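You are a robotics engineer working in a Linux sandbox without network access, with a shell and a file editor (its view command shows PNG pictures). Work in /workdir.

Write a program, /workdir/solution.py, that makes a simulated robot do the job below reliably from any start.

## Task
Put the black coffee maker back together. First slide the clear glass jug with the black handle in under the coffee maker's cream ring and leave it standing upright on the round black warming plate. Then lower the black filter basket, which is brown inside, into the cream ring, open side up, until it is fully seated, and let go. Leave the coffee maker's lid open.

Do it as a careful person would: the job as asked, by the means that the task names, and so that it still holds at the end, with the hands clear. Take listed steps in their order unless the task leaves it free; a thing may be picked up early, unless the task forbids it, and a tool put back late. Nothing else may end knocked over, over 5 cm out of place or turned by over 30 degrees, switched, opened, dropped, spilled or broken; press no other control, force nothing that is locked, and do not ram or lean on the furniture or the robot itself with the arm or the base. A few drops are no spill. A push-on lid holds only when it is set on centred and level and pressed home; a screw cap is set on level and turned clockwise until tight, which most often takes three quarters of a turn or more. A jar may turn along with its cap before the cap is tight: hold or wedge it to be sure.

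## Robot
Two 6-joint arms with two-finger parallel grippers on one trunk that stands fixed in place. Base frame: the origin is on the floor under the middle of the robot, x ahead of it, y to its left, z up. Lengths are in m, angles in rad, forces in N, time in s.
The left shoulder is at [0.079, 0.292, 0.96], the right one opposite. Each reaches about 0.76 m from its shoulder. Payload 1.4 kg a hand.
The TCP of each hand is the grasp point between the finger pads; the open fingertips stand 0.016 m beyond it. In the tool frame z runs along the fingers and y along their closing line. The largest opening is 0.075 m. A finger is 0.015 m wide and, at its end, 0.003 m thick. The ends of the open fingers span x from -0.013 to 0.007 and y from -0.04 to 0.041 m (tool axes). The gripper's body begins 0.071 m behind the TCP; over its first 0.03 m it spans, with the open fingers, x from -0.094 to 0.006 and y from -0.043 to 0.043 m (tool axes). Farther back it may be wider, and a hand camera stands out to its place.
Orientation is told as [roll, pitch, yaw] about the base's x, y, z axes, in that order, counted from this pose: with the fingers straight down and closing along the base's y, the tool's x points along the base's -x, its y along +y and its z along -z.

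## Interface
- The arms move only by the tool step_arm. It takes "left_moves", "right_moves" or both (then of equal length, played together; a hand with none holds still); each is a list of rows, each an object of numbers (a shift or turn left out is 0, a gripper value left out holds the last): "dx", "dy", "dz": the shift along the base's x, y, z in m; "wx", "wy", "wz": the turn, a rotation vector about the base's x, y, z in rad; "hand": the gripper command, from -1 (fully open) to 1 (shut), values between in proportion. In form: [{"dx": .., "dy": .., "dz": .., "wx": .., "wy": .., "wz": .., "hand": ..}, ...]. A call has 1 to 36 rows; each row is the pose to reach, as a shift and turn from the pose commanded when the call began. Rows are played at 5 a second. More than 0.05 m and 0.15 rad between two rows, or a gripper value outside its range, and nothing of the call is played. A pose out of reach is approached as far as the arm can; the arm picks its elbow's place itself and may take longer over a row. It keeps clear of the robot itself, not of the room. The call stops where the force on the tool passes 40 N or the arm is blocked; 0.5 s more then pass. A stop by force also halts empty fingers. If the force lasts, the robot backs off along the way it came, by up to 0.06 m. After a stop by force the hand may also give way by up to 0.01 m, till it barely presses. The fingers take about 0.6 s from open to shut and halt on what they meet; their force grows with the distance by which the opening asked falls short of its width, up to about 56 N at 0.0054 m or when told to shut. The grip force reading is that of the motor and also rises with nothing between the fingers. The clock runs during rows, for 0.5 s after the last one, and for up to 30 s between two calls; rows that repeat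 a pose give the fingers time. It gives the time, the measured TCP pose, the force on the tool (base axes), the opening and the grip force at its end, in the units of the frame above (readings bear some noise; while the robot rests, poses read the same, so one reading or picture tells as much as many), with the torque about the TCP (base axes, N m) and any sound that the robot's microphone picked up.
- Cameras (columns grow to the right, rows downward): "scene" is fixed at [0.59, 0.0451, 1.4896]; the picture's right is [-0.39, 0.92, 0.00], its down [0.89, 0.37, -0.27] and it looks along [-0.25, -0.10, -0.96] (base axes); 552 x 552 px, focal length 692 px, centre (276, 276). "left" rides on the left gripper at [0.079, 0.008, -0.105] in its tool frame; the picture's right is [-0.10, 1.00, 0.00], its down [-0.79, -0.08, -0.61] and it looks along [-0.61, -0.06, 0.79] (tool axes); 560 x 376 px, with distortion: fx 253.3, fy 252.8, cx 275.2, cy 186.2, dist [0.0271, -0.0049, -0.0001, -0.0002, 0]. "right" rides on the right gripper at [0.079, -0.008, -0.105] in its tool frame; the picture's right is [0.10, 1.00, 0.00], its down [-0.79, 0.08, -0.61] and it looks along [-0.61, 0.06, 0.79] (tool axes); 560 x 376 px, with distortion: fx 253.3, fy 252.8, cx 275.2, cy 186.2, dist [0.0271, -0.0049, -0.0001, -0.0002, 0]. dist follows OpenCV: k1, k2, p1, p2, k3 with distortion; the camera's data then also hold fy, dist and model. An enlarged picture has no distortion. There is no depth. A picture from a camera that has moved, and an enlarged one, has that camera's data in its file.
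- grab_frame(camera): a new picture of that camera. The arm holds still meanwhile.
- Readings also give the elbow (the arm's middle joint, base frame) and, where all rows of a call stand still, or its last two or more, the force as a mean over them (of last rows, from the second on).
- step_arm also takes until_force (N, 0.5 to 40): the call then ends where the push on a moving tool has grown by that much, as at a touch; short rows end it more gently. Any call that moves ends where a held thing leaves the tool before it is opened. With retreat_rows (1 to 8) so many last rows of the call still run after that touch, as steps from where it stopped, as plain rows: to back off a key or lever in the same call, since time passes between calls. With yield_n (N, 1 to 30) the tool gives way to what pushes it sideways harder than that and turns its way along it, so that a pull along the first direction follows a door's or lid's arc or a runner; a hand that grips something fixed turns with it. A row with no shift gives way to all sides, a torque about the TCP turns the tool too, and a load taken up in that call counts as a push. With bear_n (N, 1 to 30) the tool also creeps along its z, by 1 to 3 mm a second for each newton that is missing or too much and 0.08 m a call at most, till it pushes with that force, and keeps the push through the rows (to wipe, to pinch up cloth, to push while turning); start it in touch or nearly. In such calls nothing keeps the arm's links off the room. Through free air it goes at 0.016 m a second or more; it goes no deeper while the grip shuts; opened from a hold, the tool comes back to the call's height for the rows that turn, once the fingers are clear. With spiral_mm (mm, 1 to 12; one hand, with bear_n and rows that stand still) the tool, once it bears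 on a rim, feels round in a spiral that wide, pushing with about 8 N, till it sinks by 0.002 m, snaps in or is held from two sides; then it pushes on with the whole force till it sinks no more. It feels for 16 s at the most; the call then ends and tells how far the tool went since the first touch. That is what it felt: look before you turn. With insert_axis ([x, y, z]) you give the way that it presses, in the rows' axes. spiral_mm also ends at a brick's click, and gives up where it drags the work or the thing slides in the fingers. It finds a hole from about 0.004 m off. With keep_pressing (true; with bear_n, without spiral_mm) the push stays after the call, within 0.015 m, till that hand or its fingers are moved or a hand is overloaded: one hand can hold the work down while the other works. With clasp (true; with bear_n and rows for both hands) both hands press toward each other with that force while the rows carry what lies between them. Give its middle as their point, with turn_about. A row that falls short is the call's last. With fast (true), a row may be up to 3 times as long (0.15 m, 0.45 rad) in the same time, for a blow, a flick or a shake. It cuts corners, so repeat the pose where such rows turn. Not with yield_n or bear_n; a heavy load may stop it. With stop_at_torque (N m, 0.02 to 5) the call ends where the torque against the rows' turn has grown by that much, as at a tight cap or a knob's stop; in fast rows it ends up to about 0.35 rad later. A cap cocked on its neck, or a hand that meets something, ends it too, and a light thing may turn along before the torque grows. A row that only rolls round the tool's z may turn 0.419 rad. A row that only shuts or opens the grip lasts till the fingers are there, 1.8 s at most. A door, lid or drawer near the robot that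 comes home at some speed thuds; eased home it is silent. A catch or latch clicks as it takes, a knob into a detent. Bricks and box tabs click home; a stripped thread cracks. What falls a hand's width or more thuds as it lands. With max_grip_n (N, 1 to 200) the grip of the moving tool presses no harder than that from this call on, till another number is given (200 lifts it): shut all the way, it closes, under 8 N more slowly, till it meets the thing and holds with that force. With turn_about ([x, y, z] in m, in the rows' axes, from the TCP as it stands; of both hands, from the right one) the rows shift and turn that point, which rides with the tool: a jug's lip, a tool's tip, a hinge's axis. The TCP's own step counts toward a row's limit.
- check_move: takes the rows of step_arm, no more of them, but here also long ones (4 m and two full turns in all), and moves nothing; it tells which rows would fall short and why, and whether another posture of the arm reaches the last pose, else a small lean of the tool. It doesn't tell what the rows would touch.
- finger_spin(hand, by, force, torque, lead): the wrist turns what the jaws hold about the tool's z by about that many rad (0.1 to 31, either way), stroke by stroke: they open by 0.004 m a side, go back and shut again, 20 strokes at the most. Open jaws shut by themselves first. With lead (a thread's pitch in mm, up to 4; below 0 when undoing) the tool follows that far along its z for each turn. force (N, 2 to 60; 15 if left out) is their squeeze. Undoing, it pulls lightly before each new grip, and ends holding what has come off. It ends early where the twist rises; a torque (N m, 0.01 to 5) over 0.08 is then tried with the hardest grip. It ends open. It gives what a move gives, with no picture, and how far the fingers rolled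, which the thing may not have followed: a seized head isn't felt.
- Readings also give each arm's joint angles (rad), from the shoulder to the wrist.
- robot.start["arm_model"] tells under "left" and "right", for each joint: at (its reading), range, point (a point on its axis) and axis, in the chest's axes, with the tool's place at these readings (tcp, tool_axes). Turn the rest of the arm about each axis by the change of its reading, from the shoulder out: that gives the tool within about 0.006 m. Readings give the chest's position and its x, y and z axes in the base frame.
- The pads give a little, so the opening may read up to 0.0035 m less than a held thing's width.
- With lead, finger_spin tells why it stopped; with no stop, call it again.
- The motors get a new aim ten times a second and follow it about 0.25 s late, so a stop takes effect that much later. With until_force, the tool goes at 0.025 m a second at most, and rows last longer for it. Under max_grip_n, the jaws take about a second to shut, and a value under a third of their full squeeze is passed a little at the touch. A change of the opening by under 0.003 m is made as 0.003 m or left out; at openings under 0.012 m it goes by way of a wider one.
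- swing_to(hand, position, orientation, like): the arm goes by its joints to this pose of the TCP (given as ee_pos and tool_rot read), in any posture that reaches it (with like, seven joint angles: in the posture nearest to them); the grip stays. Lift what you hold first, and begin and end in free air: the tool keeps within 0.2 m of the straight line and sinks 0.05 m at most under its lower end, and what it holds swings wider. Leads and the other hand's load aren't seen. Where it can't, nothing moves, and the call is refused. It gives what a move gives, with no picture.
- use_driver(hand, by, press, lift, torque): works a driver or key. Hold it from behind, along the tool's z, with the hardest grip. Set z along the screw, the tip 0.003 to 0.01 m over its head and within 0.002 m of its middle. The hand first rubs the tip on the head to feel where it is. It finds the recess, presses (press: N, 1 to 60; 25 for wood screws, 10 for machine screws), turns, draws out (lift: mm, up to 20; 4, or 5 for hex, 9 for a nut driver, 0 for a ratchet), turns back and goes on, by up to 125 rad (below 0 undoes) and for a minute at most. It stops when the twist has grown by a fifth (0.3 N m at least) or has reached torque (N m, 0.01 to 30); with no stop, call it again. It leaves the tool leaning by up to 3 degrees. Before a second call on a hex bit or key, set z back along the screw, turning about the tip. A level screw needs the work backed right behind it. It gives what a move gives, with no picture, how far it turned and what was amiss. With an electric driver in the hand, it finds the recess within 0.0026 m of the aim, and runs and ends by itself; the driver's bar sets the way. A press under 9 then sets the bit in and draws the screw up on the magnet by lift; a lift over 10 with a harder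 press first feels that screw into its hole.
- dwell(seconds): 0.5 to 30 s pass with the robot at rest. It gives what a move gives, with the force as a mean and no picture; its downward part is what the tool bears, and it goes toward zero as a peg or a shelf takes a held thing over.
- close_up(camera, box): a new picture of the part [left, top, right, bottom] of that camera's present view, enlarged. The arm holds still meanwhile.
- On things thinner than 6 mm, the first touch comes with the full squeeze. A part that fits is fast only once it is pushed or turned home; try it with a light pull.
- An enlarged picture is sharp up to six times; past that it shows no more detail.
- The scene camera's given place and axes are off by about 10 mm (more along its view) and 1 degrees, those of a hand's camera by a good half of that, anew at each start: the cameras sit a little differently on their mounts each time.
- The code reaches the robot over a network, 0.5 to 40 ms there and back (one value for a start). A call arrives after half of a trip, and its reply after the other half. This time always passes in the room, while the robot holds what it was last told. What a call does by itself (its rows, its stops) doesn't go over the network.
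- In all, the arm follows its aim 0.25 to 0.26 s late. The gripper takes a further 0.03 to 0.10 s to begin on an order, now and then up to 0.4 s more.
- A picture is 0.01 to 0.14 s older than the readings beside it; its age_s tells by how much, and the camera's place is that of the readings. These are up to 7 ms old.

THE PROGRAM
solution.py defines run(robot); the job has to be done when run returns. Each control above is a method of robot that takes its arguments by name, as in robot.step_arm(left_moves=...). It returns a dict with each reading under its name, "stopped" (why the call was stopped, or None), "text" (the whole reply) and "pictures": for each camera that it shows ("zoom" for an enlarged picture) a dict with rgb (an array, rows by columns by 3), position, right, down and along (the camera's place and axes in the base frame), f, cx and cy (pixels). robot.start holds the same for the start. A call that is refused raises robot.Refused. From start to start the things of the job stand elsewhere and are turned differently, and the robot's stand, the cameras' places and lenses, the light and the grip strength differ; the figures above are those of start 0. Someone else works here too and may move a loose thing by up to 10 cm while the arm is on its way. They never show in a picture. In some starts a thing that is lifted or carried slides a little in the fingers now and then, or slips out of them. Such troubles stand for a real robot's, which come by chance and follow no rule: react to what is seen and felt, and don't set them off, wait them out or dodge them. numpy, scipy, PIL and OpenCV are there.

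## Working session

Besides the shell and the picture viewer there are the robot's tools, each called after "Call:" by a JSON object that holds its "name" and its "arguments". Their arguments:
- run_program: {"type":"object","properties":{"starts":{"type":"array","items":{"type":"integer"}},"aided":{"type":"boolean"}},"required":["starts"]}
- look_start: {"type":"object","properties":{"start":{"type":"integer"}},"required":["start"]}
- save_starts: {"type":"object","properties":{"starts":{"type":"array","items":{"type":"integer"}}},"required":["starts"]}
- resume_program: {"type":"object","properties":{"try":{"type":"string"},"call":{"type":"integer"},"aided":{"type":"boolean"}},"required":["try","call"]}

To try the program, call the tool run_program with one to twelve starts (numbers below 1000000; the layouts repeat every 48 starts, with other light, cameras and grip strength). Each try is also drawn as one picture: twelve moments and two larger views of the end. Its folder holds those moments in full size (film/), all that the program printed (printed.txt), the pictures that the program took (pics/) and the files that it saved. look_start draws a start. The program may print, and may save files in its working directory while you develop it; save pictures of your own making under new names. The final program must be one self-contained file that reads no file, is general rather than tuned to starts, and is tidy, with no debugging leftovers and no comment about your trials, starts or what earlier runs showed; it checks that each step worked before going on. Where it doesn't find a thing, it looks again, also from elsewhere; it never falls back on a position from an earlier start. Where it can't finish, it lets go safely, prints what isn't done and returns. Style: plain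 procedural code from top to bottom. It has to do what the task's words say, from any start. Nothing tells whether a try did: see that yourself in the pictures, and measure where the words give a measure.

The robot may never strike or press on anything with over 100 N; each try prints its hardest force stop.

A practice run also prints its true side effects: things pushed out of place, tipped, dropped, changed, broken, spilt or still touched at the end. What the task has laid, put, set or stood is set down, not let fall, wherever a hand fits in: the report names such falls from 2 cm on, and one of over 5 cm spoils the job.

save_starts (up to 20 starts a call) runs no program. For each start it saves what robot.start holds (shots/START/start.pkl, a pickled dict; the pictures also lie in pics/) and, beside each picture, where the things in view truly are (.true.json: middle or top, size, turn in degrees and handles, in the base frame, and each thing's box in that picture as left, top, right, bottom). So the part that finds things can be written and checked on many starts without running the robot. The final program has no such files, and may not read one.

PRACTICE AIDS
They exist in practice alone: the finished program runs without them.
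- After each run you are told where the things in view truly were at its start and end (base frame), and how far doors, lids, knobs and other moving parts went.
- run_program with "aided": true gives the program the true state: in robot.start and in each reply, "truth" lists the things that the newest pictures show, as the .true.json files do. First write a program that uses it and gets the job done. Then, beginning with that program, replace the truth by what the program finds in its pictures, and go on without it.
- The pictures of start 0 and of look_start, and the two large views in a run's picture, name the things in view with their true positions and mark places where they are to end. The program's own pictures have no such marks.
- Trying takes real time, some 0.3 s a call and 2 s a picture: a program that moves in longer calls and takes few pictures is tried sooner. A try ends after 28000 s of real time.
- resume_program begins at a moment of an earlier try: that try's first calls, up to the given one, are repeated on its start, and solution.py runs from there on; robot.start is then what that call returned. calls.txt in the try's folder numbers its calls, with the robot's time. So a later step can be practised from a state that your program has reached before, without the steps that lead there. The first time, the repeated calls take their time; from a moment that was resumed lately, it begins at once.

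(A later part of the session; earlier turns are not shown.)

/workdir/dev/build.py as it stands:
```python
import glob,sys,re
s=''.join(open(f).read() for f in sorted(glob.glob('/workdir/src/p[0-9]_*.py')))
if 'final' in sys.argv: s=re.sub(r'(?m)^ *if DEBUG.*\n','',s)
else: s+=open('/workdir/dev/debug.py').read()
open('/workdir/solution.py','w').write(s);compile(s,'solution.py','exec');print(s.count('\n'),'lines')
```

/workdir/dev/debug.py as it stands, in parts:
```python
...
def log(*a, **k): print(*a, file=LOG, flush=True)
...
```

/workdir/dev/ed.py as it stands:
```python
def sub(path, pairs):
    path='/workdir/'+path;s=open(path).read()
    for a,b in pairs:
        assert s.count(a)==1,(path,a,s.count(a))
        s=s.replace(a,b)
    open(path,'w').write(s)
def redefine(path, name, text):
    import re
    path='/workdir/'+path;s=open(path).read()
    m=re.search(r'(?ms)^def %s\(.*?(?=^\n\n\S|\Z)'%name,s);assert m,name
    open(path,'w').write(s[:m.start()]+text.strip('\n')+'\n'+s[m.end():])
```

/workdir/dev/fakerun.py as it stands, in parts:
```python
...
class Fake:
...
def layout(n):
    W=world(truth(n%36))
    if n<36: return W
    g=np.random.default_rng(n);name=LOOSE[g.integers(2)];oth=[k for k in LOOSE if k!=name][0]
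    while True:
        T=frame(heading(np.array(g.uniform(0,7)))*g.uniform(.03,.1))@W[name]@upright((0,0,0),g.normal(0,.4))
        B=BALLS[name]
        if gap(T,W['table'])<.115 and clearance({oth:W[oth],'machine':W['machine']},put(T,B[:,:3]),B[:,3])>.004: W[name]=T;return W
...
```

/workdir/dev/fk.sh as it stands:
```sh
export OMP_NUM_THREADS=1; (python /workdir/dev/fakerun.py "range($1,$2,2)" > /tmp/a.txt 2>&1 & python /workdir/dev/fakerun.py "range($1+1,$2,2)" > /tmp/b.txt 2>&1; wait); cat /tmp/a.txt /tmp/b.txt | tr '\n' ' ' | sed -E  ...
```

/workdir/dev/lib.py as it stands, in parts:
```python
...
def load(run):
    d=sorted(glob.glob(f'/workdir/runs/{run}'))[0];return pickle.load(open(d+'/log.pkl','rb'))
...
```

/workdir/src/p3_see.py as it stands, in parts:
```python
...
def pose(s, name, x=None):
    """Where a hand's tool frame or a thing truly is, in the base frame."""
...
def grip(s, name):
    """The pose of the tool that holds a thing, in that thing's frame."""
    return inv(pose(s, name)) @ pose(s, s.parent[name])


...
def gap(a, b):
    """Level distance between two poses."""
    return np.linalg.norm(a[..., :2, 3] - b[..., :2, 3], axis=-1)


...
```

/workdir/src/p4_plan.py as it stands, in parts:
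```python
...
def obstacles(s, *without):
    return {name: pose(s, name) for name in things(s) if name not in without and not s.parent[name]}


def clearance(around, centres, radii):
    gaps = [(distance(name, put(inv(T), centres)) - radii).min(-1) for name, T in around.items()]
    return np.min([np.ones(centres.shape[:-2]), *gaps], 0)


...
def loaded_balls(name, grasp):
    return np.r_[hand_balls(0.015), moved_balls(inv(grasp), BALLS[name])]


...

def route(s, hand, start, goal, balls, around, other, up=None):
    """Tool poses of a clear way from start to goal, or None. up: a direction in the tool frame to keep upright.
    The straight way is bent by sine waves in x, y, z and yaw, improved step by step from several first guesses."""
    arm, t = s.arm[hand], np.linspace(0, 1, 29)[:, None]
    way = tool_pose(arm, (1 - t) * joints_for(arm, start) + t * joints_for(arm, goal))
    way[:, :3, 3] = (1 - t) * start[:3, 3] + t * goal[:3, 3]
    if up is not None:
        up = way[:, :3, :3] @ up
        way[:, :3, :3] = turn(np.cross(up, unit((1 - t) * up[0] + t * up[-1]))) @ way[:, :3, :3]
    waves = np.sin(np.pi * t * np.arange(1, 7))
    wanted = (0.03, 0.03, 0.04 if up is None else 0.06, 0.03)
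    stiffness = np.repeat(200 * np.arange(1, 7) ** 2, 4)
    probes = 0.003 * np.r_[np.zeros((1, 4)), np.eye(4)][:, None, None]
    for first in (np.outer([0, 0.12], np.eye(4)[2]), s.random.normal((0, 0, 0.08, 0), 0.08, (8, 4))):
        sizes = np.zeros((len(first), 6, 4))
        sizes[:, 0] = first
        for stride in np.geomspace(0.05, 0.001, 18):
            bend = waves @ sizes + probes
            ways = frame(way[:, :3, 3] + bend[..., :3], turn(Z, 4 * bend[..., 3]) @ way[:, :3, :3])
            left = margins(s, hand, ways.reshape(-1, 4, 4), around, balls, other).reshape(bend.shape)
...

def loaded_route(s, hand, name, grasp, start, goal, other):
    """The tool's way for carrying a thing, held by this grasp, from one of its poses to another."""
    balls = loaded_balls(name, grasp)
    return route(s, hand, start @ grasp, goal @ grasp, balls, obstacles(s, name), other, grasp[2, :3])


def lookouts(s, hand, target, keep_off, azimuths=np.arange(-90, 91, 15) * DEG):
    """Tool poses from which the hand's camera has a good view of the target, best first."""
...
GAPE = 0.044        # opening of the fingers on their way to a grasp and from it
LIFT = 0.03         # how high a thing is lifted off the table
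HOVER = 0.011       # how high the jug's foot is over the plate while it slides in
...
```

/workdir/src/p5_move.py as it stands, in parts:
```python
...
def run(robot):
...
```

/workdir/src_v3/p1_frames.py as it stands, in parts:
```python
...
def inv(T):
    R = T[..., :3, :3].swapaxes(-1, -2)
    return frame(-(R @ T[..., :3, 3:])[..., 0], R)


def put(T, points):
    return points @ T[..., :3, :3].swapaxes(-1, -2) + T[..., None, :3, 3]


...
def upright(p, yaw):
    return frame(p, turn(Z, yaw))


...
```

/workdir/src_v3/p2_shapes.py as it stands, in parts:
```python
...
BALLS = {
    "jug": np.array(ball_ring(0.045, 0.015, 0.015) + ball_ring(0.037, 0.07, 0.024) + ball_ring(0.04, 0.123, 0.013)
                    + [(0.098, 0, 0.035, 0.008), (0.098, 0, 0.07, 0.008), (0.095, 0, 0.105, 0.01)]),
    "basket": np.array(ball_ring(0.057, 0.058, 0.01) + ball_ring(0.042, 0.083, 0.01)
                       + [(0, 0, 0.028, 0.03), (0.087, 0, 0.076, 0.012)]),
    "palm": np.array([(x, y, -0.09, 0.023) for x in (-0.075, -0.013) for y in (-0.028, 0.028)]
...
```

```bash
cd /workdir && python - <<'E'
exec(open('/workdir/dev/ed.py').read())
p='src/p4_plan.py'
sub(p,[('''def route(s, hand, start, goal, balls, around, other, up=None):
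    """Tool poses of a clear way from start to goal, or None. up: a direction in the tool frame to keep upright.
    The straight way is bent by sine waves in x, y, z and yaw, improved step by step from several first guesses."""''',
'''def route(s, hand, start, goal, balls, around, other, up=None, room=0.04, straightness=200):
    """Tool poses of a clear way from start to goal, or None. up: a direction in the tool frame to keep upright;
    room: the clearance to aim for. The straight way is bent by sine waves in x, y, z and yaw, which are
    improved step by step from several first guesses."""'''),
("    wanted = (0.03, 0.03, 0.04 if up is None else 0.06, 0.03)\n    stiffness = np.repeat(200 * np.arange(1, 7) ** 2, 4)",
 "    wanted = (0.03, 0.03, room, 0.03)\n    stiffness = np.repeat(straightness * np.arange(1, 7) ** 2, 4)"),
("LIFT = 0.03 ","LIFT = 0.02 ")])
redefine(p,'loaded_route','''def loaded_route(s, hand, name, grasp, start, goal, other):
    """The tool's way for carrying a thing, held by this grasp, from one of its poses to another.
    Across the table it is kept low and away from the edge; elsewhere it is given room to swing."""
    across = gap(np.array([start, goal]), pose(s, "table")).max() < 0.15
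    return route(s, hand, start @ grasp, goal @ grasp, loaded_balls(name, grasp), obstacles(s, name), other,
                 grasp[2, :3], *((0.027, 3000) if across else (0.06, 200)))
''')
E
cat > /tmp/t.py <<'E'
import sys;sys.argv=['x'];__name__='m'
exec(open('/workdir/dev/fakerun.py').read())
old=bring
def bring(s,hand,name,way,needed=True):
    J=way@inv(grip(s,name));tb=pose(s,'table');r=gap(J,tb);B=BALLS[name]
    c=clearance(obstacles(s,name,'table'),put(J,B[:,:3]),B[:,3])
    if name=='jug':
        on=r<.165
        print(f'(r {r[0]*1e3:.0f} max {r.max()*1e3:.0f} h {(J[on,2,3].min()-.48)*1e3:.0f}..{(J[on,2,3].max()-.48)*1e3:.0f} clr {c.min()*1e3:.0f})',end=' ')
    old(s,hand,name,way,needed)
for n in eval(ARG):
    WORLD=layout(n);r=Fake(n%36);print(n,end=' ');run(r)
E
export OMP_NUM_THREADS=1; (python -c "ARG='range(0,36,2)';exec(open('/tmp/t.py').read())" > /tmp/a.txt 2>&1 & python -c "ARG='range(1,36,2)';exec(open('/tmp/t.py').read())" > /tmp/b.txt 2>&1; wait); sort -n /tmp/a.txt /tmp/b.txt | sed -E 's/\[b[^]]*\]//' | cut -c1-220
```

```text
0 [j 3.6 r az0 p52 -> [ 0 -8] 120] (r 87 max 104 h 20..27 clr 26) [j 0.8 l az0 p30 ] (r 84 max 259 h 20..153 clr 28)  Done.
1 [j 3.8 r az0 p52 -> [ 0 -8] 135] (r 87 max 95 h 20..27 clr 35) [j 1.0 l az0 p20 ] (r 84 max 299 h 20..152 clr 25)  Done.
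2 [j 3.3 r az0 p40 -> [ 0 -8] 165] (r 86 max 86 h 20..27 clr 35) [j 0.5 l az0 p25 ] (r 84 max 259 h 20..153 clr 27)  Done.
3 [j 4.5 r az150 p60 -> [ 4 -8] 180] (r 137 max 137 h 20..49 clr 20) [j 0.5 l az0 p25 ] (r 94 max 259 h 20..151 clr 32)  Done.
4 [j 5.2 r az150 p60 -> [ 4 -8] 165] (r 100 max 117 h 20..48 clr 17) [j 1.2 l az0 p30 ] (r 94 max 259 h 20..151 clr 25)  Done.
5 [j 4.9 r az60 p60 -> [-4 -8] 120] (r 107 max 142 h 20..28 clr 26) [j 1.0 l az0 p25 ] (r 94 max 337 h 20..154 clr 9)  Done.
6 [j 4.1 r az0 p64 -> [ 4 -8] 150] (r 105 max 110 h 20..27 clr 40) [j 1.2 l az0 p30 ] (r 94 max 378 h 20..150 clr 16)  Done.
7 [j 4.9 r az150 p60 -> [ 4 -8] 165] (r 106 max 109 h 20..49 clr 19) [j 1.0 l az0 p30 ] (r 94 max 337 h 20..153 clr 23)  Done.
8 [j 4.8 r az60 p72 -> [ 0 -8] 150] (r 114 max 119 h 20..27 clr 24) [j 0.9 l az0 p30 ] (r 84 max 259 h 20..151 clr 30)  Done.
9 [j 5.1 r az90 p60 -> [ 4 -8] 90] (r 142 max 142 h 20..27 clr 25) [j 1.0 l az0 p30 ] (r 94 max 259 h 20..144 clr 26)  Done.
10 [j 4.8 r az150 p72 -> [ 4 -8] 165] (r 107 max 113 h 20..49 clr 19) [j 0.9 l az0 p30 ] (r 94 max 259 h 20..152 clr 29)  Done.
11 [j 4.5 r az-150 p60 -> [ 0 -8] 165] (r 88 max 114 h 20..28 clr 29) [j 0.4 l az0 p25 ] (r 84 max 259 h 20..151 clr 35)  Done.
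12 [j 5.1 r az150 p72 -> [ 4 -8] 165] (r 101 max 116 h 20..49 clr 16) [j 1.1 l az0 p30 ] (r 94 max 337 h 20..153 clr 23)  Done.
13 [j 0.9 l az0 p30 ] (r 134 max 259 h 20..152 clr 30)  Done.
14 [j 3.4 r az0 p64 -> [ 0 -8] 165] (r 115 max 115 h 20..27 clr 44) [j 0.4 l az0 p25 ] (r 84 max 259 h 20..151 clr 35)  Done.
15 [j 3.8 r az0 p40 -> [ 4 -8] 165] (r 107 max 107 h 20..27 clr 46) [j 0.9 l az0 p30 ] (r 94 max 259 h 20..151 clr 30)  Done.
16 [j 4.9 r az120 p72 -> [ 4 -8] 150] (r 113 max 118 h 20..28 clr 23) [j 1.0 l az0 p30 ] (r 94 max 370 h 20..149 clr 13)  Done.
17 [j 4.3 r az60 p72 -> [-4 -8] 150] (r 109 max 149 h 20..28 clr 23) [j 0.4 l az0 p20 ] (r 94 max 259 h 20..151 clr 34)  Done.
18 [j 3.4 r az0 p25 -> [ 0 -8] 135] (r 86 max 132 h 20..37 clr 25) [j 0.5 l az0 p30 ] (r 84 max 259 h 20..152 clr 28)  Done.
19 [j 3.4 r az0 p64 -> [ 4 -8] 165] (r 104 max 104 h 20..27 clr 45) [j 0.4 l az0 p25 ] (r 94 max 259 h 20..152 clr 27)  Done.
20 [j 3.4 r az0 p52 -> [-4 -8] 120] (r 85 max 96 h 20..28 clr 24) [j 0.4 l az0 p25 ] (r 94 max 259 h 20..152 clr 12)  Done.
21 [j 4.0 r az0 p30 -> [ 4 -8] 165] (r 102 max 131 h 20..33 clr 29) [j 1.1 l az0 p30 ] (r 94 max 337 h 20..153 clr 23)  Done.
22 [j 3.4 l az0 p52 -> [-4 -4] 120] (r 84 max 84 h 20..27 clr 24) [j 0.6 l az0 p25 ] (r 59 max 259 h 20..94 clr 24)  Done.
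23 [j 4.8 r az150 p60 -> [ 4 -8] 165] (r 106 max 109 h 20..49 clr 22) [j 0.9 l az0 p30 ] (r 94 max 259 h 20..152 clr 30)  Done.
24 [j 4.9 r az60 p60 -> [8 0] 120] (r 113 max 113 h 20..27 clr 24) [j 0.8 l az0 p25 ] (r 84 max 259 h 20..148 clr 23)  Done.
25 [j 3.3 r az0 p40 -> [ 0 -8] 165] (r 86 max 86 h 20..27 clr 37) [j 0.5 l az0 p25 ] (r 84 max 259 h 20..152 clr 17)  Done.
26 [j 3.6 l az0 p64 -> [-4 -8] 120] (r 110 max 110 h 20..27 clr 24) [j 0.5 l az0 p25 ] (r 94 max 259 h 20..150 clr 24)  Done.
27 [j 1.5 r az0 p30 ] (r 86 max 259 h 20..87 clr 24)  Done.
28 [j 4.9 r az60 p72 -> [ 0 -8] 150] (r 134 max 134 h 20..27 clr 25) [j 0.9 l az0 p30 ] (r 84 max 259 h 20..152 clr 30)  Done.
29 [j 3.7 l az0 p64 -> [-8  0] 105] (r 86 max 86 h 20..27 clr 26) [j 0.8 l az0 p30 ] (r 84 max 259 h 20..161 clr 28)  Done.
30 [j 3.3 r az0 p64 -> [ 4 -8] 165] (r 107 max 107 h 20..27 clr 45) [j 0.4 l az0 p25 ] (r 94 max 259 h 20..153 clr 29)  Done.
31 [j 4.1 r az0 p64 -> [ 4 -4] 165] (r 87 max 87 h 20..27 clr 35) [j 1.2 l az0 p20 ] (r 59 max 299 h 20..154 clr 24)  Done.
32 [j 3.9 r az0 p64 -> [ 4 -8] 135] (r 118 max 120 h 20..27 clr 26) [j 0.8 l az0 p25 ] (r 94 max 259 h 20..151 clr 25)  Done.
33 [j 4.5 r az60 p60 -> [-4 -8] 90] (r 106 max 141 h 20..27 clr 24) [j 0.5 l az0 p25 ] (r 94 max 259 h 20..64 clr 32)  Done.
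34 [j 4.8 r az150 p60 -> [ 4 -8] 165] (r 104 max 112 h 20..50 clr 20) [j 0.9 l az0 p30 ] (r 94 max 259 h 20..152 clr 30)  Done.
35 [j 5.0 r az150 p60 -> [ 4 -8] 150] (r 94 max 107 h 20..51 clr 22) [j 1.2 l az0 p30 ] (r 94 max 339 h 20..152 clr 17)  Done.
```

```bash
cd /workdir && python dev/build.py && cat > dev/check.py <<'E'
# outcome of each try of a run from its log: last truth against the plate
import sys,glob,pickle,numpy as np,re
for d in sorted(glob.glob(f'/workdir/runs/{sys.argv[1]}_start*'),key=lambda d:int(d.split('start')[-1])):
    REC,M=pickle.load(open(d+'/log.pkl','rb'));t=REC[-1]['truth'];P=np.array(t['warming plate']['top']);o=[]
    for k,c,z in (('coffee jug',.0235,.0675),('filter basket',.016,.2005)):
        y=np.radians(t[k]['yaw']);o.append(((np.array(t[k]['centre'])-c*np.array([np.cos(y),np.sin(y),0])-P-[0,0,z])*1e3).round().astype(int))
    print(d.split('start')[-1],*o)
E
python dev/check.py 020; du -sh runs; df -h /workdir | tail -1
```

```text
1488 lines
28 [ 3 -4  1] [ 0 -2  1]
29 [ 1 -1  1] [ 3 -1  1]
30 [3 0 1] [ 3 -3  1]
31 [ 1 -1  1] [ 4 -1  1]
32 [4 1 1] [2 0 1]
33 [-1  0  1] [ 4 -1  1]
34 [ 1 -2  1] [ 4 -1  1]
35 [ 3 -1  1] [ 2 -3  1]
51 [ 2 -2  1] [ 5 -2  1]
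68 [ 3 -1  1] [5 0 1]
70 [2 1 1] [ 3 -1  1]
71 [-237 -438 -444] [ -90 -182 -124]
2.0G	runs
/dev/vda        252G  3.6G   78G   5% /
```

Call:
{"name": "run_program", "arguments": {"starts": [71,28,31,19,21,1,5,8,22,20], "aided": true}}

```text
start 71: the program ran to its end; ended at 325 s after 209 calls; force stops 0; side effects: none; picture: runs/021_start71/film.png
truly, at the start (base frame, m): coffee jug middle [0.504, -0.181, 0.547], turned 47.0 degrees; warming plate top [0.556, 0.168, 0.449], turned -115.0 degrees; filter basket middle [0.455, -0.025, 0.526], turned -135.0 degrees; basket holder top [0.556, 0.168, 0.603], turned -115.0 degrees; coffee maker switch middle [0.478, 0.204, 0.639], turned to 0.0 degrees (shut 0.0, open 50.0); coffee maker lid middle [0.713, 0.094, 0.819], turned to 100.0 degrees (shut 0.0, open 100.0); radiator valve middle [0.584, -0.357, 0.668], turned to 0.0 degrees (shut 0.0, open 250.0)
truly, at the end (base frame, m): coffee jug middle [0.546, 0.188, 0.517], turned 119.0 degrees; filter basket middle [0.544, 0.171, 0.65], turned 155.0 degrees; basket holder top [0.556, 0.168, 0.603], turned -115.0 degrees; coffee maker switch middle [0.478, 0.204, 0.639], turned to 0.0 degrees (shut 0.0, open 50.0); radiator valve middle [0.584, -0.357, 0.668], turned to 0.0 degrees (shut 0.0, open 250.0); high side table middle [0.453, -0.099, 0.239], turned -135.0 degrees; coffee maker lid middle [0.713, 0.094, 0.819], turned to 100.0 degrees (shut 0.0, open 100.0); coffee maker middle [0.592, 0.151, 0.561], turned -115.0 degrees; low side table middle [0.594, 0.17, 0.209], turned -135.0 degrees
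truly, parts that move: coffee maker switch turns from 0 (shut) to 50 (open) degrees: 0 at the start, 0 to 0 on the way, 0 at the end; coffee maker lid turns from 0 (shut) to 100 (open) degrees: 100 at the start, 100 to 100 on the way, 100 at the end; radiator valve turns from 0 (shut) to 250 (open) degrees: 0 at the start, 0 to 0 on the way, 0 at the end
Setback: stopped in row 5 (left hand): the held thing left the tool; the commanded pose is now the measured one
Setback: stopped in row 4 (right hand): the held thing left the tool; the commanded pose is now the measured one
Done.
real 714 cpu 61

start 28: the program ran to its end; ended at 202 s after 128 calls; force stops 0; side effects: none; picture: runs/021_start28/film.png
truly, at the start (base frame, m): coffee jug middle [0.485, -0.212, 0.547], turned 55.0 degrees; warming plate top [0.556, 0.168, 0.449], turned -115.0 degrees; filter basket middle [0.455, -0.025, 0.526], turned -135.0 degrees; basket holder top [0.556, 0.168, 0.603], turned -115.0 degrees; coffee maker switch middle [0.478, 0.204, 0.639], turned to 0.0 degrees (shut 0.0, open 50.0); coffee maker lid middle [0.713, 0.094, 0.819], turned to 100.0 degrees (shut 0.0, open 100.0); radiator valve middle [0.584, -0.357, 0.668], turned to 0.0 degrees (shut 0.0, open 250.0); coffee maker middle [0.592, 0.151, 0.561], turned -115.0 degrees
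truly, at the end (base frame, m): coffee jug middle [0.532, 0.155, 0.517], turned -155.0 degrees; filter basket middle [0.543, 0.172, 0.65], turned 159.0 degrees; basket holder top [0.556, 0.168, 0.603], turned -115.0 degrees; coffee maker switch middle [0.478, 0.204, 0.639], turned to 0.0 degrees (shut 0.0, open 50.0); high side table middle [0.453, -0.099, 0.239], turned -135.0 degrees; radiator valve middle [0.584, -0.357, 0.668], turned to 0.0 degrees (shut 0.0, open 250.0); coffee maker lid middle [0.713, 0.094, 0.819], turned to 100.0 degrees (shut 0.0, open 100.0); coffee maker middle [0.592, 0.151, 0.561], turned -115.0 degrees; low side table middle [0.594, 0.17, 0.209], turned -135.0 degrees
truly, parts that move: coffee maker switch turns from 0 (shut) to 50 (open) degrees: 0 at the start, 0 to 0 on the way, 0 at the end; coffee maker lid turns from 0 (shut) to 100 (open) degrees: 100 at the start, 100 to 100 on the way, 100 at the end; radiator valve turns from 0 (shut) to 250 (open) degrees: 0 at the start, 0 to 0 on the way, 0 at the end
Done.
real 446 cpu 38

start 31: the program ran to its end; ended at 688 s after 324 calls; force stops 0; side effects: none; picture: runs/021_start31/film.png
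truly, at the start (base frame, m): coffee jug middle [0.421, -0.201, 0.547], turned -135.0 degrees; warming plate top [0.556, 0.168, 0.449], turned -115.0 degrees; filter basket middle [0.396, -0.017, 0.526], turned -133.0 degrees; basket holder top [0.556, 0.168, 0.603], turned -115.0 degrees; coffee maker switch middle [0.478, 0.204, 0.639], turned to 0.0 degrees (shut 0.0, open 50.0); radiator valve middle [0.584, -0.357, 0.668], turned to 0.0 degrees (shut 0.0, open 250.0); coffee maker lid middle [0.713, 0.094, 0.819], turned to 100.0 degrees (shut 0.0, open 100.0); high side table middle [0.453, -0.099, 0.239], turned -135.0 degrees
truly, at the end (base frame, m): coffee jug middle [0.534, 0.153, 0.517], turned -157.0 degrees; filter basket middle [0.36, -0.005, 0.513], turned -149.0 degrees; coffee maker switch middle [0.478, 0.204, 0.639], turned to 0.0 degrees (shut 0.0, open 50.0); radiator valve middle [0.584, -0.357, 0.668], turned to 0.0 degrees (shut 0.0, open 250.0); high side table middle [0.453, -0.099, 0.239], turned -135.0 degrees; coffee maker middle [0.592, 0.151, 0.561], turned -115.0 degrees; coffee maker lid middle [0.713, 0.094, 0.819], turned to 100.0 degrees (shut 0.0, open 100.0); low side table middle [0.594, 0.17, 0.209], turned -135.0 degrees
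truly, parts that move: coffee maker switch turns from 0 (shut) to 50 (open) degrees: 0 at the start, 0 to 0 on the way, 0 at the end; radiator valve turns from 0 (shut) to 250 (open) degrees: 0 at the start, 0 to 0 on the way, 0 at the end; coffee maker lid turns from 0 (shut) to 100 (open) degrees: 100 at the start, 100 to 100 on the way, 100 at the end
Setback: the jug is not where it was
Setback: the jug is not where it was
Setback: the jug has slid in the fingers
Setback: the basket is not where it was
Setback: the basket is not seen where it was
Setback: the basket is not seen where it was
Not seen: basket
Not done, as not in the coffee maker: basket
real 1825 cpu 196

start 19: the program ran to its end; ended at 227 s after 145 calls; force stops 0; side effects: none; picture: runs/021_start19/film.png
truly, at the start (base frame, m): coffee jug middle [0.539, -0.164, 0.547], turned -126.0 degrees; warming plate top [0.591, 0.203, 0.449], turned -115.0 degrees; filter basket middle [0.491, 0.01, 0.526], turned -135.0 degrees; basket holder top [0.591, 0.203, 0.603], turned -115.0 degrees; coffee maker switch middle [0.514, 0.239, 0.639], turned to 0.0 degrees (shut 0.0, open 50.0); radiator valve middle [0.619, -0.322, 0.668], turned to 0.0 degrees (shut 0.0, open 250.0); coffee maker lid middle [0.748, 0.13, 0.819], turned to 100.0 degrees (shut 0.0, open 100.0)
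truly, at the end (base frame, m): coffee jug middle [0.569, 0.191, 0.517], turned -161.0 degrees; filter basket middle [0.576, 0.205, 0.65], turned 176.0 degrees; coffee maker switch middle [0.514, 0.239, 0.639], turned to 0.0 degrees (shut 0.0, open 50.0); radiator valve middle [0.619, -0.322, 0.668], turned to 0.0 degrees (shut 0.0, open 250.0); high side table middle [0.488, -0.064, 0.239], turned -135.0 degrees; coffee maker middle [0.628, 0.186, 0.561], turned -115.0 degrees; coffee maker lid middle [0.748, 0.13, 0.819], turned to 100.0 degrees (shut 0.0, open 100.0); low side table middle [0.629, 0.205, 0.209], turned -135.0 degrees
truly, parts that move: coffee maker switch turns from 0 (shut) to 50 (open) degrees: 0 at the start, 0 to 0 on the way, 0 at the end; radiator valve turns from 0 (shut) to 250 (open) degrees: 0 at the start, 0 to 0 on the way, 0 at the end; coffee maker lid turns from 0 (shut) to 100 (open) degrees: 100 at the start, 100 to 100 on the way, 100 at the end
Setback: the basket is not where it was
Done.
real 502 cpu 48

start 21: the program ran to its end; ended at 239 s after 164 calls; force stops 0; side effects: none; picture: runs/021_start21/film.png
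truly, at the start (base frame, m): coffee jug middle [0.507, -0.188, 0.547], turned -134.0 degrees; warming plate top [0.556, 0.168, 0.449], turned -115.0 degrees; filter basket middle [0.443, -0.021, 0.526], turned 136.0 degrees; basket holder top [0.556, 0.168, 0.603], turned -115.0 degrees; coffee maker switch middle [0.478, 0.204, 0.639], turned to 0.0 degrees (shut 0.0, open 50.0); coffee maker lid middle [0.713, 0.094, 0.819], turned to 100.0 degrees (shut 0.0, open 100.0); radiator valve middle [0.584, -0.357, 0.668], turned to 0.0 degrees (shut 0.0, open 250.0)
truly, at the end (base frame, m): coffee jug middle [0.537, 0.156, 0.517], turned -155.0 degrees; filter basket middle [0.545, 0.174, 0.65], turned 152.0 degrees; basket holder top [0.556, 0.168, 0.603], turned -115.0 degrees; coffee maker switch middle [0.478, 0.204, 0.639], turned to 0.0 degrees (shut 0.0, open 50.0); radiator valve middle [0.584, -0.357, 0.668], turned to 0.0 degrees (shut 0.0, open 250.0); high side table middle [0.453, -0.099, 0.239], turned -135.0 degrees; coffee maker lid middle [0.713, 0.094, 0.819], turned to 100.0 degrees (shut 0.0, open 100.0); coffee maker middle [0.592, 0.151, 0.561], turned -115.0 degrees; low side table middle [0.594, 0.17, 0.209], turned -135.0 degrees
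truly, parts that move: coffee maker switch turns from 0 (shut) to 50 (open) degrees: 0 at the start, 0 to 0 on the way, 0 at the end; coffee maker lid turns from 0 (shut) to 100 (open) degrees: 100 at the start, 100 to 100 on the way, 100 at the end; radiator valve turns from 0 (shut) to 250 (open) degrees: 0 at the start, 0 to 0 on the way, 0 at the end
Setback: no clear way for the jug
Done.
real 545 cpu 49

start 1: the program ran to its end; ended at 206 s after 131 calls; force stops 0; side effects: none; picture: runs/021_start1/film.png
truly, at the start (base frame, m): coffee jug middle [0.421, -0.201, 0.547], turned -135.0 degrees; warming plate top [0.556, 0.168, 0.449], turned -115.0 degrees; filter basket middle [0.476, -0.014, 0.526], turned 140.0 degrees; basket holder top [0.556, 0.168, 0.603], turned -115.0 degrees; coffee maker switch middle [0.478, 0.204, 0.639], turned to 0.0 degrees (shut 0.0, open 50.0); radiator valve middle [0.584, -0.357, 0.668], turned to 0.0 degrees (shut 0.0, open 250.0); coffee maker lid middle [0.713, 0.094, 0.819], turned to 100.0 degrees (shut 0.0, open 100.0)
truly, at the end (base frame, m): coffee jug middle [0.536, 0.156, 0.517], turned -156.0 degrees; filter basket middle [0.547, 0.174, 0.65], turned 151.0 degrees; coffee maker switch middle [0.478, 0.204, 0.639], turned to 0.0 degrees (shut 0.0, open 50.0); radiator valve middle [0.584, -0.357, 0.668], turned to 0.0 degrees (shut 0.0, open 250.0); high side table middle [0.453, -0.099, 0.239], turned -135.0 degrees; coffee maker lid middle [0.713, 0.094, 0.819], turned to 100.0 degrees (shut 0.0, open 100.0); coffee maker middle [0.592, 0.151, 0.561], turned -115.0 degrees; low side table middle [0.594, 0.17, 0.209], turned -135.0 degrees
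truly, parts that move: coffee maker switch turns from 0 (shut) to 50 (open) degrees: 0 at the start, 0 to 0 on the way, 0 at the end; radiator valve turns from 0 (shut) to 250 (open) degrees: 0 at the start, 0 to 0 on the way, 0 at the end; coffee maker lid turns from 0 (shut) to 100 (open) degrees: 100 at the start, 100 to 100 on the way, 100 at the end
Setback: the jug is not where it was
Done.
real 439 cpu 45

start 5: the program ran to its end; ended at 259 s after 159 calls; force stops 0; side effects: none; picture: runs/021_start5/film.png
truly, at the start (base frame, m): coffee jug middle [0.397, -0.196, 0.547], turned -47.0 degrees; warming plate top [0.556, 0.168, 0.449], turned -115.0 degrees; filter basket middle [0.481, -0.024, 0.526], turned 133.0 degrees; basket holder top [0.556, 0.168, 0.603], turned -115.0 degrees; coffee maker switch middle [0.478, 0.204, 0.639], turned to 0.0 degrees (shut 0.0, open 50.0); radiator valve middle [0.584, -0.357, 0.668], turned to 0.0 degrees (shut 0.0, open 250.0); coffee maker lid middle [0.713, 0.094, 0.819], turned to 100.0 degrees (shut 0.0, open 100.0)
truly, at the end (base frame, m): coffee jug middle [0.536, 0.156, 0.517], turned -156.0 degrees; filter basket middle [0.55, 0.176, 0.65], turned 139.0 degrees; coffee maker switch middle [0.478, 0.204, 0.639], turned to 0.0 degrees (shut 0.0, open 50.0); radiator valve middle [0.584, -0.357, 0.668], turned to 0.0 degrees (shut 0.0, open 250.0); high side table middle [0.453, -0.099, 0.239], turned -135.0 degrees; coffee maker middle [0.592, 0.151, 0.561], turned -115.0 degrees; coffee maker lid middle [0.713, 0.094, 0.819], turned to 100.0 degrees (shut 0.0, open 100.0); low side table middle [0.594, 0.17, 0.209], turned -135.0 degrees
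truly, parts that move: coffee maker switch turns from 0 (shut) to 50 (open) degrees: 0 at the start, 0 to 0 on the way, 0 at the end; radiator valve turns from 0 (shut) to 250 (open) degrees: 0 at the start, 0 to 0 on the way, 0 at the end; coffee maker lid turns from 0 (shut) to 100 (open) degrees: 100 at the start, 100 to 100 on the way, 100 at the end
Setback: the jug is not where it was
Setback: stopped in row 10 (left hand): the held thing left the tool; the commanded pose is now the measured one
Done.
real 580 cpu 52

start 8: the program ran to its end; ended at 230 s after 136 calls; force stops 0; side effects: none; picture: runs/021_start8/film.png
truly, at the start (base frame, m): coffee jug middle [0.484, -0.195, 0.547], turned 45.0 degrees; warming plate top [0.556, 0.168, 0.449], turned -115.0 degrees; filter basket middle [0.455, -0.025, 0.526], turned -135.0 degrees; basket holder top [0.556, 0.168, 0.603], turned -115.0 degrees; coffee maker switch middle [0.478, 0.204, 0.639], turned to 0.0 degrees (shut 0.0, open 50.0); radiator valve middle [0.584, -0.357, 0.668], turned to 0.0 degrees (shut 0.0, open 250.0); coffee maker lid middle [0.713, 0.094, 0.819], turned to 100.0 degrees (shut 0.0, open 100.0); high side table middle [0.453, -0.099, 0.239], turned -135.0 degrees
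truly, at the end (base frame, m): coffee jug middle [0.536, 0.157, 0.517], turned -155.0 degrees; filter basket middle [0.542, 0.174, 0.65], turned 155.0 degrees; coffee maker switch middle [0.478, 0.204, 0.639], turned to 0.0 degrees (shut 0.0, open 50.0); radiator valve middle [0.584, -0.357, 0.668], turned to 0.0 degrees (shut 0.0, open 250.0); high side table middle [0.453, -0.099, 0.239], turned -135.0 degrees; coffee maker lid middle [0.713, 0.094, 0.819], turned to 100.0 degrees (shut 0.0, open 100.0); coffee maker middle [0.592, 0.151, 0.561], turned -115.0 degrees; low side table middle [0.594, 0.17, 0.209], turned -135.0 degrees
truly, parts that move: coffee maker switch turns from 0 (shut) to 50 (open) degrees: 0 at the start, 0 to 0 on the way, 0 at the end; radiator valve turns from 0 (shut) to 250 (open) degrees: 0 at the start, 0 to 0 on the way, 0 at the end; coffee maker lid turns from 0 (shut) to 100 (open) degrees: 100 at the start, 100 to 100 on the way, 100 at the end
Setback: the basket is not seen where it was
Done.
real 538 cpu 48

start 22: the program ran to its end; ended at 354 s after 184 calls; force stops 0; side effects: coffee jug tipped; coffee jug was dropped, not set down; picture: runs/021_start22/film.png
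truly, at the start (base frame, m): coffee jug middle [0.353, -0.186, 0.547], turned 132.0 degrees; warming plate top [0.521, 0.132, 0.449], turned -115.0 degrees; filter basket middle [0.465, -0.062, 0.526], turned -46.0 degrees; basket holder top [0.521, 0.132, 0.603], turned -115.0 degrees; coffee maker switch middle [0.443, 0.168, 0.639], turned to 0.0 degrees (shut 0.0, open 50.0); coffee maker lid middle [0.678, 0.059, 0.819], turned to 100.0 degrees (shut 0.0, open 100.0); radiator valve middle [0.548, -0.393, 0.668], turned to 0.0 degrees (shut 0.0, open 250.0); coffee maker middle [0.557, 0.115, 0.561], turned -115.0 degrees; high side table middle [0.417, -0.134, 0.239], turned -135.0 degrees
truly, at the end (base frame, m): warming plate top [0.521, 0.133, 0.449], turned -115.0 degrees; filter basket middle [0.465, -0.062, 0.526], turned -46.0 degrees; basket holder top [0.521, 0.133, 0.603], turned -115.0 degrees; coffee maker switch middle [0.444, 0.169, 0.639], turned to 0.0 degrees (shut 0.0, open 50.0); radiator valve middle [0.548, -0.393, 0.668], turned to 0.0 degrees (shut 0.0, open 250.0); high side table middle [0.417, -0.134, 0.239], turned -135.0 degrees; coffee maker middle [0.557, 0.116, 0.561], turned -115.0 degrees; coffee maker lid middle [0.678, 0.058, 0.819], turned to 100.0 degrees (shut 0.0, open 100.0); low side table middle [0.559, 0.135, 0.209], turned -135.0 degrees
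truly, parts that move: coffee maker switch turns from 0 (shut) to 50 (open) degrees: 0 at the start, 0 to 0 on the way, 0 at the end; coffee maker lid turns from 0 (shut) to 100 (open) degrees: 100 at the start, 100 to 100 on the way, 100 at the end; radiator valve turns from 0 (shut) to 250 (open) degrees: 0 at the start, 0 to 0 on the way, 0 at the end
Setback: the jug is not where it was
Setback: the jug cannot be set down as it is held now
Setback: the jug cannot be set down as it is held now
Setback: the left arm fell 0.043 m short
Setback: the jug has slid in the fingers
Setback: stopped in row 8 (left hand): the held thing left the tool; the commanded pose is now the measured one
Not seen: jug
Not done, as not in the coffee maker: jug, basket
real 954 cpu 89

start 20: the program ran to its end; ended at 198 s after 127 calls; force stops 0; side effects: none; picture: runs/021_start20/film.png
truly, at the start (base frame, m): coffee jug middle [0.401, -0.124, 0.547], turned -117.0 degrees; warming plate top [0.591, 0.203, 0.449], turned -115.0 degrees; filter basket middle [0.519, 0.021, 0.526], turned 138.0 degrees; basket holder top [0.591, 0.203, 0.603], turned -115.0 degrees; coffee maker switch middle [0.514, 0.239, 0.639], turned to 0.0 degrees (shut 0.0, open 50.0); radiator valve middle [0.619, -0.322, 0.668], turned to 0.0 degrees (shut 0.0, open 250.0); high side table middle [0.488, -0.064, 0.239], turned -135.0 degrees; coffee maker lid middle [0.748, 0.13, 0.819], turned to 100.0 degrees (shut 0.0, open 100.0)
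truly, at the end (base frame, m): coffee jug middle [0.572, 0.193, 0.517], turned -159.0 degrees; filter basket middle [0.581, 0.209, 0.65], turned 148.0 degrees; coffee maker switch middle [0.514, 0.239, 0.639], turned to 0.0 degrees (shut 0.0, open 50.0); radiator valve middle [0.619, -0.322, 0.668], turned to 0.0 degrees (shut 0.0, open 250.0); high side table middle [0.488, -0.064, 0.239], turned -135.0 degrees; coffee maker middle [0.628, 0.186, 0.561], turned -115.0 degrees; coffee maker lid middle [0.748, 0.13, 0.819], turned to 100.0 degrees (shut 0.0, open 100.0); low side table middle [0.629, 0.205, 0.209], turned -135.0 degrees
truly, parts that move: coffee maker switch turns from 0 (shut) to 50 (open) degrees: 0 at the start, 0 to 0 on the way, 0 at the end; radiator valve turns from 0 (shut) to 250 (open) degrees: 0 at the start, 0 to 0 on the way, 0 at the end; coffee maker lid turns from 0 (shut) to 100 (open) degrees: 100 at the start, 100 to 100 on the way, 100 at the end
Done.
real 473 cpu 44
```

```bash
cd /workdir && grep -n -E "PLAN|Setback" runs/021_start31/log.txt | head -12 | cut -c1-120; awk '/PLAN/{n++} n>=3' runs/021_start31/log.txt | grep -v "^  m . *[0-9] " | head -75 | cut -c1-150
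```

```text
7:PLAN jug 4.1 right #8 az0 p64 [ 0.498 -0.139] 165
10:Setback: the jug is not where it was
15:PLAN jug 4.1 right #6 az0 p40 [ 0.497 -0.139] 180
22:Setback: the jug is not where it was
27:PLAN jug 4.0 right #7 az0 p52 [ 0.497 -0.139] 165
57:PLAN jug 1.4 left #0 az0 p20 home
74:Setback: the jug has slid in the fingers
78:PLAN jug inf left #0 az0 p20 home
126:PLAN jug 1.2 left #4 az0 p30 home
129:Setback: the basket is not where it was
178:PLAN jug 1.1 left #5 az0 p30 home
248:PLAN basket 0.9 left #34 az-150 p62 home
PLAN jug 4.0 right #7 az0 p52 [ 0.497 -0.139] 165
  m l23 [0 2 0] 0.5 F [-3  2  0] w 0.0749 
L12 c22 l F0.73/85/0 b0.87/91/14 j0.77/154/27 M[1 1]1 J[2 0 0]0 t0/0 B[1 1 1]-0 t0/0
L13 c24 r F0.78/169/41 b0.89/158/10 j0.81/165/25 M[1 2]1 J[3 1 0]-0 t0/0 B[2 1 0]0 t0/0
L14 c26 r F0.74/114/24 b0.90/171/7 j0.87/173/31 M[1 2]1 J[3 3 1]-0 t0/0 B[2 2 0]0 t0/0
L15 c29 r F0.69/72/1 b0.78/110/-3 j0.83/86/25 M[1 2]1 J[4 3 1]-1 t0/0 B[3 1 1]0 t0/0
L16 c33 l F0.76/94/1 b0.87/93/12 j0.74/128/4 M[1 2]0 Jh[ 0 2 -1]-4 t1/0 B[1 1 1]-0 t0/0
L17 c34 r F0.79/115/10 b0.79/131/4 j0.83/95/25 M[1 2]1 Jh[3 3 1]-1 t0/0 B[2 2 1]0 t0/0
  m r20 [3 2 4] 1.6 F [-1 -1  0] w 0.0144 
L18 c36 l F0.74/77/-2 b0.87/92/12 j0.76/153/32 M[1 2]1 Jh[ 2 -2 -2]1 t15/15 B[1 1 1]0 t0/0
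L19 c37 r F0.83/107/22 b0.86/66/0 j0.75/83/19 M[1 2]0 Jh[5 1 1]0 t16/15 B[1 2 1]0 t0/0
  m r10 [-3 -1 -2] 1.4 F [ 1  1 -1] w 0.0144 
L20 c46 r F0.83/88/32 b0.85/67/0 j0.85/125/24 M[1 1]-0 J[3 2 1]1 t0/0 B[1 1 1]0 t0/0
L21 c47 l F0.78/83/1 b0.85/83/10 j0.77/165/45 M[1 1]-0 J[3 1 1]1 t0/0 B[1 1 1]0 t0/0
  m r23 [0 1 2] 0.3 F [-3 -1  1] w 0.0746 
L22 c49 r F0.75/196/49 b0.91/167/14 j0.84/190/51 M[1 1]-0 J[3 1 0]0 t0/0 B[2 1 0]0 t0/0
  m l23 [-1  0 -1] 0.5 F [ 4 -1 -2] w 0.0749 
L23 c51 l F0.78/374/45 b0.85/126/1 j0.77/150/38 M[1 1]0 J[3 0 0]0 t0/0 B[2 2 0]0 t0/0
PLAN jug 1.4 left #0 az0 p20 home
L24 c53 r F0.80/391/93 b0.88/152/11 j0.86/210/27 M[1 1]0 J[3 1 0]1 t0/0 B[2 2 0]1 t0/0
  m l14 [0 1 0] 0.4 F [-1  2  3] w 0.0442 
L25 c55 l F0.87/138/79 b- j0.84/156/19 M[1 1]-0 J[3 0 1]1 t0/0 B[2 2 0]1 t0/0
L26 c57 l F1.00/53/53 b- j0.88/116/13 M[1 1]-0 J[4 2 1]1 t0/0 B[2 2 0]1 t0/0
L27 c60 l F0.19/-61/-6 b- j0.88/116/32 M[1 1]-0 J[4 0 1]1 t0/0 B[2 2 0]1 t0/0
L28 c63 r F0.85/375/85 b0.84/54/2 j0.87/198/19 M[1 1]-0 Jh[3 1 0]1 t0/0 B[2 2 0]0 t0/0
L29 c64 l F0.65/39/35 b- j0.82/99/24 M[1 1]0 Jh[4 1 0]1 t0/0 B[2 2 0]0 t0/0
L30 c66 l F0.93/40/40 b- j0.83/107/28 M[1 1]0 Jh[5 2 1]1 t1/1 B[2 2 0]0 t0/0
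L31 c68 l F0.95/52/52 b- j0.64/35/10 M[1 1]0 Jh[ 1 3 -6]-0 t40/37 B[2 2 0]0 t0/0
Setback: the jug has slid in the fingers
L32 c70 r F0.83/244/127 b0.90/125/8 j0.76/100/0 M[1 1]-0 Jh[4 6 0]-0 t38/37 B[2 2 0]-0 t0/0
L33 c71 l F0.94/50/50 b- j0.84/81/28 M[1 1]0 Jh[4 5 0]1 t38/37 B[2 2 0]-0 t0/0
PLAN jug inf left #0 az0 p20 home
  m r11 [1 0 2] 0.8 F [3 0 0] w 0.0746 
L34 c74 l F- b- j0.77/64/15 M[1 1]0 Jh[3 2 1]-0 t36/35 B[2 2 0]-0 t0/0
  m l10 [0 0 0] 0.4 F [-3  4  2] w 0.0147 
  m l30 [  9 -10  14] 3.1 F [1 0 2] w 0.0147 
L35 c77 l F- b- j0.78/47/8 M[1 1]0 Jh[ 4 -4 3]0 t5/7 B[17 -2 4]26 t0/34
L36 c86 l F- b- j0.79/90/2 M[1 2]0 J[ 3 -2 0]-1 t0/0 B[ 25 -26 13]21 t0/56
L37 c87 r F0.80/370/80 b- j0.79/185/48 M[1 2]0 J[3 1 1]0 t0/0 B[ 25 -26 13]21 t0/56
L38 c89 r F0.80/395/132 b- j0.84/179/40 M[1 1]-0 J[3 1 0]0 t0/0 B[ 25 -26 13]21 t0/56
  m l20 [ 1 -3  5] 0.8 F [-4  0  1] w 0.0746 
L39 c91 l F0.79/434/66 b0.13/-168/-6 j0.76/126/34 M[1 1]0 J[ 3 -1 0]0 t0/0 B[ 25 -26 13]21 t0/56
L40 c93 r F0.81/285/7 b0.34/-64/-9 j0.91/98/41 M[1 1]0 J[3 0 0]-0 t0/0 B[ 25 -26 13]21 t0/56
L41 c95 l F0.75/346/59 b0.31/-79/-8 j0.80/99/36 M[1 2]0 J[ 5 -2 0]2 t0/0 B[ 25 -26 13]21 t0/56
  m r20 [-2 -2 -5] 1.0 F [ 4  2 -2] w 0.0746 
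L42 c97 r F0.76/316/41 b0.22/-73/0 j0.85/166/28 M[1 2]-0 J[3 1 0]-0 t0/0 B[ 25 -26 13]21 t0/56
  m l20 [-1 -1 -2] 0.8 F [ 3 -1 -2] w 0.0746 
L43 c99 l F0.75/312/7 b- j- M[1 1]0 J[3 1 0]-0 t0/0 B[ 25 -26 13]21 t0/56
  m r14 [0 1 1] 0.4 F [ 3  2 -2] w 0.0746 
L44 c101 r F0.74/224/53 b0.33/-76/-4 j0.91/110/46 M[1 1]0 J[2 0 0]-0 t0/0 B[ 25 -26 13]21 t0/56
  m l19 [-1  0 -2] 0.5 F [ 3 -2 -2] w 0.0746 
L45 c103 l F0.78/411/48 b0.28/-92/-12 j0.76/114/36 M[1 1]0 J[ 3 -2 0]0 t0/0 B[ 25 -26 13]21 t0/56
L46 c105 r F0.75/220/45 b0.28/-91/-2 j0.88/112/41 M[1 1]0 J[2 1 0]-0 t0/0 B[ 25 -26 13]21 t0/56
  m l10 [-1  0 -1] 0.5 F [ 4  0 -1] w 0.0746 
L47 c107 l F0.81/420/65 b0.48/-4/0 j0.75/61/5 M[1 1]0 J[1 2 0]-1 t0/0 B[ 25 -26 13]21 t0/56
  m r11 [2 1 4] 0.3 F [-4 -1  2] w 0.0746 
L48 c109 r F0.80/290/7 b0.64/51/0 j0.94/94/42 M[1 2]0 J[3 1 0]-0 t0/0 B[155 5 13]120 t0/56
  m l11 [ 1 -1  3] 0.7 F [-4  0  2] w 0.0746 
L49 c111 l F0.74/333/58 b0.09/-115/-6 j0.71/96/36 M[1 2]0 J[ 4 -4 0]1 t0/0 B[155 5 13]120 t0/56
  m r20 [-2  0 -2] 0.3 F [ 4  1 -2] w 0.0746 
L50 c113 r F0.69/229/28 b0.33/-51/-5 j0.85/158/28 M[1 2]-0 J[3 1 0]-1 t0/0 B[155 5 13]120 t0/56
  m l20 [-1  1 -3] 0.6 F [ 1  0 -1] w 0.0746 
L51 c115 l F0.79/283/17 b0.13/-139/-11 j- M[1 2]0 J[3 1 0]-1 t0/0 B[155 5 13]120 t0/56
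  m r14 [ 0  2 -1] 0.2 F [ 3  1 -2] w 0.0746 
L52 c117 r F0.65/153/43 b0.41/-24/0 j0.91/113/48 M[1 2]0 J[3 1 0]-0 t0/0 B[155 5 13]120 t0/56
  m l19 [-1  1 -2] 0.4 F [ 5 -3 -4] w 0.0746 
L53 c119 l F0.78/381/45 b0.11/-94/-8 j0.77/138/37 M[1 2]0 J[ 4 -3 0]0 t0/0 B[155 5 13]120 t0/56
PLAN jug 1.2 left #4 az0 p30 home
L54 c121 r F0.73/357/90 b0.75/54/0 j0.82/195/32 M[1 1]0 J[3 1 0]0 t0/0 B[ 91 -95 13]34 t0/56
Setback: the basket is not where it was
  m r12 [1 1 2] 1.0 F [-2 -3  1] w 0.0746 
L55 c123 r F0.65/161/47 b0.15/-134/-11 j0.86/93/34 M[1 1]0 J[2 0 0]-0 t0/0 B[ 91 -95 13]34 t0/56
  m l10 [-1  0 -2] 0.5 F [ 2  0 -2] w 0.0746 
L56 c125 l F0.81/402/60 b0.17/-147/-1 j0.68/43/11 M[1 1]0 J[2 1 0]-1 t0/0 B[ 91 -95 13]34 t0/56
  m r11 [-1  0  0] 0.4 F [-2 -2  1] w 0.0746 
```

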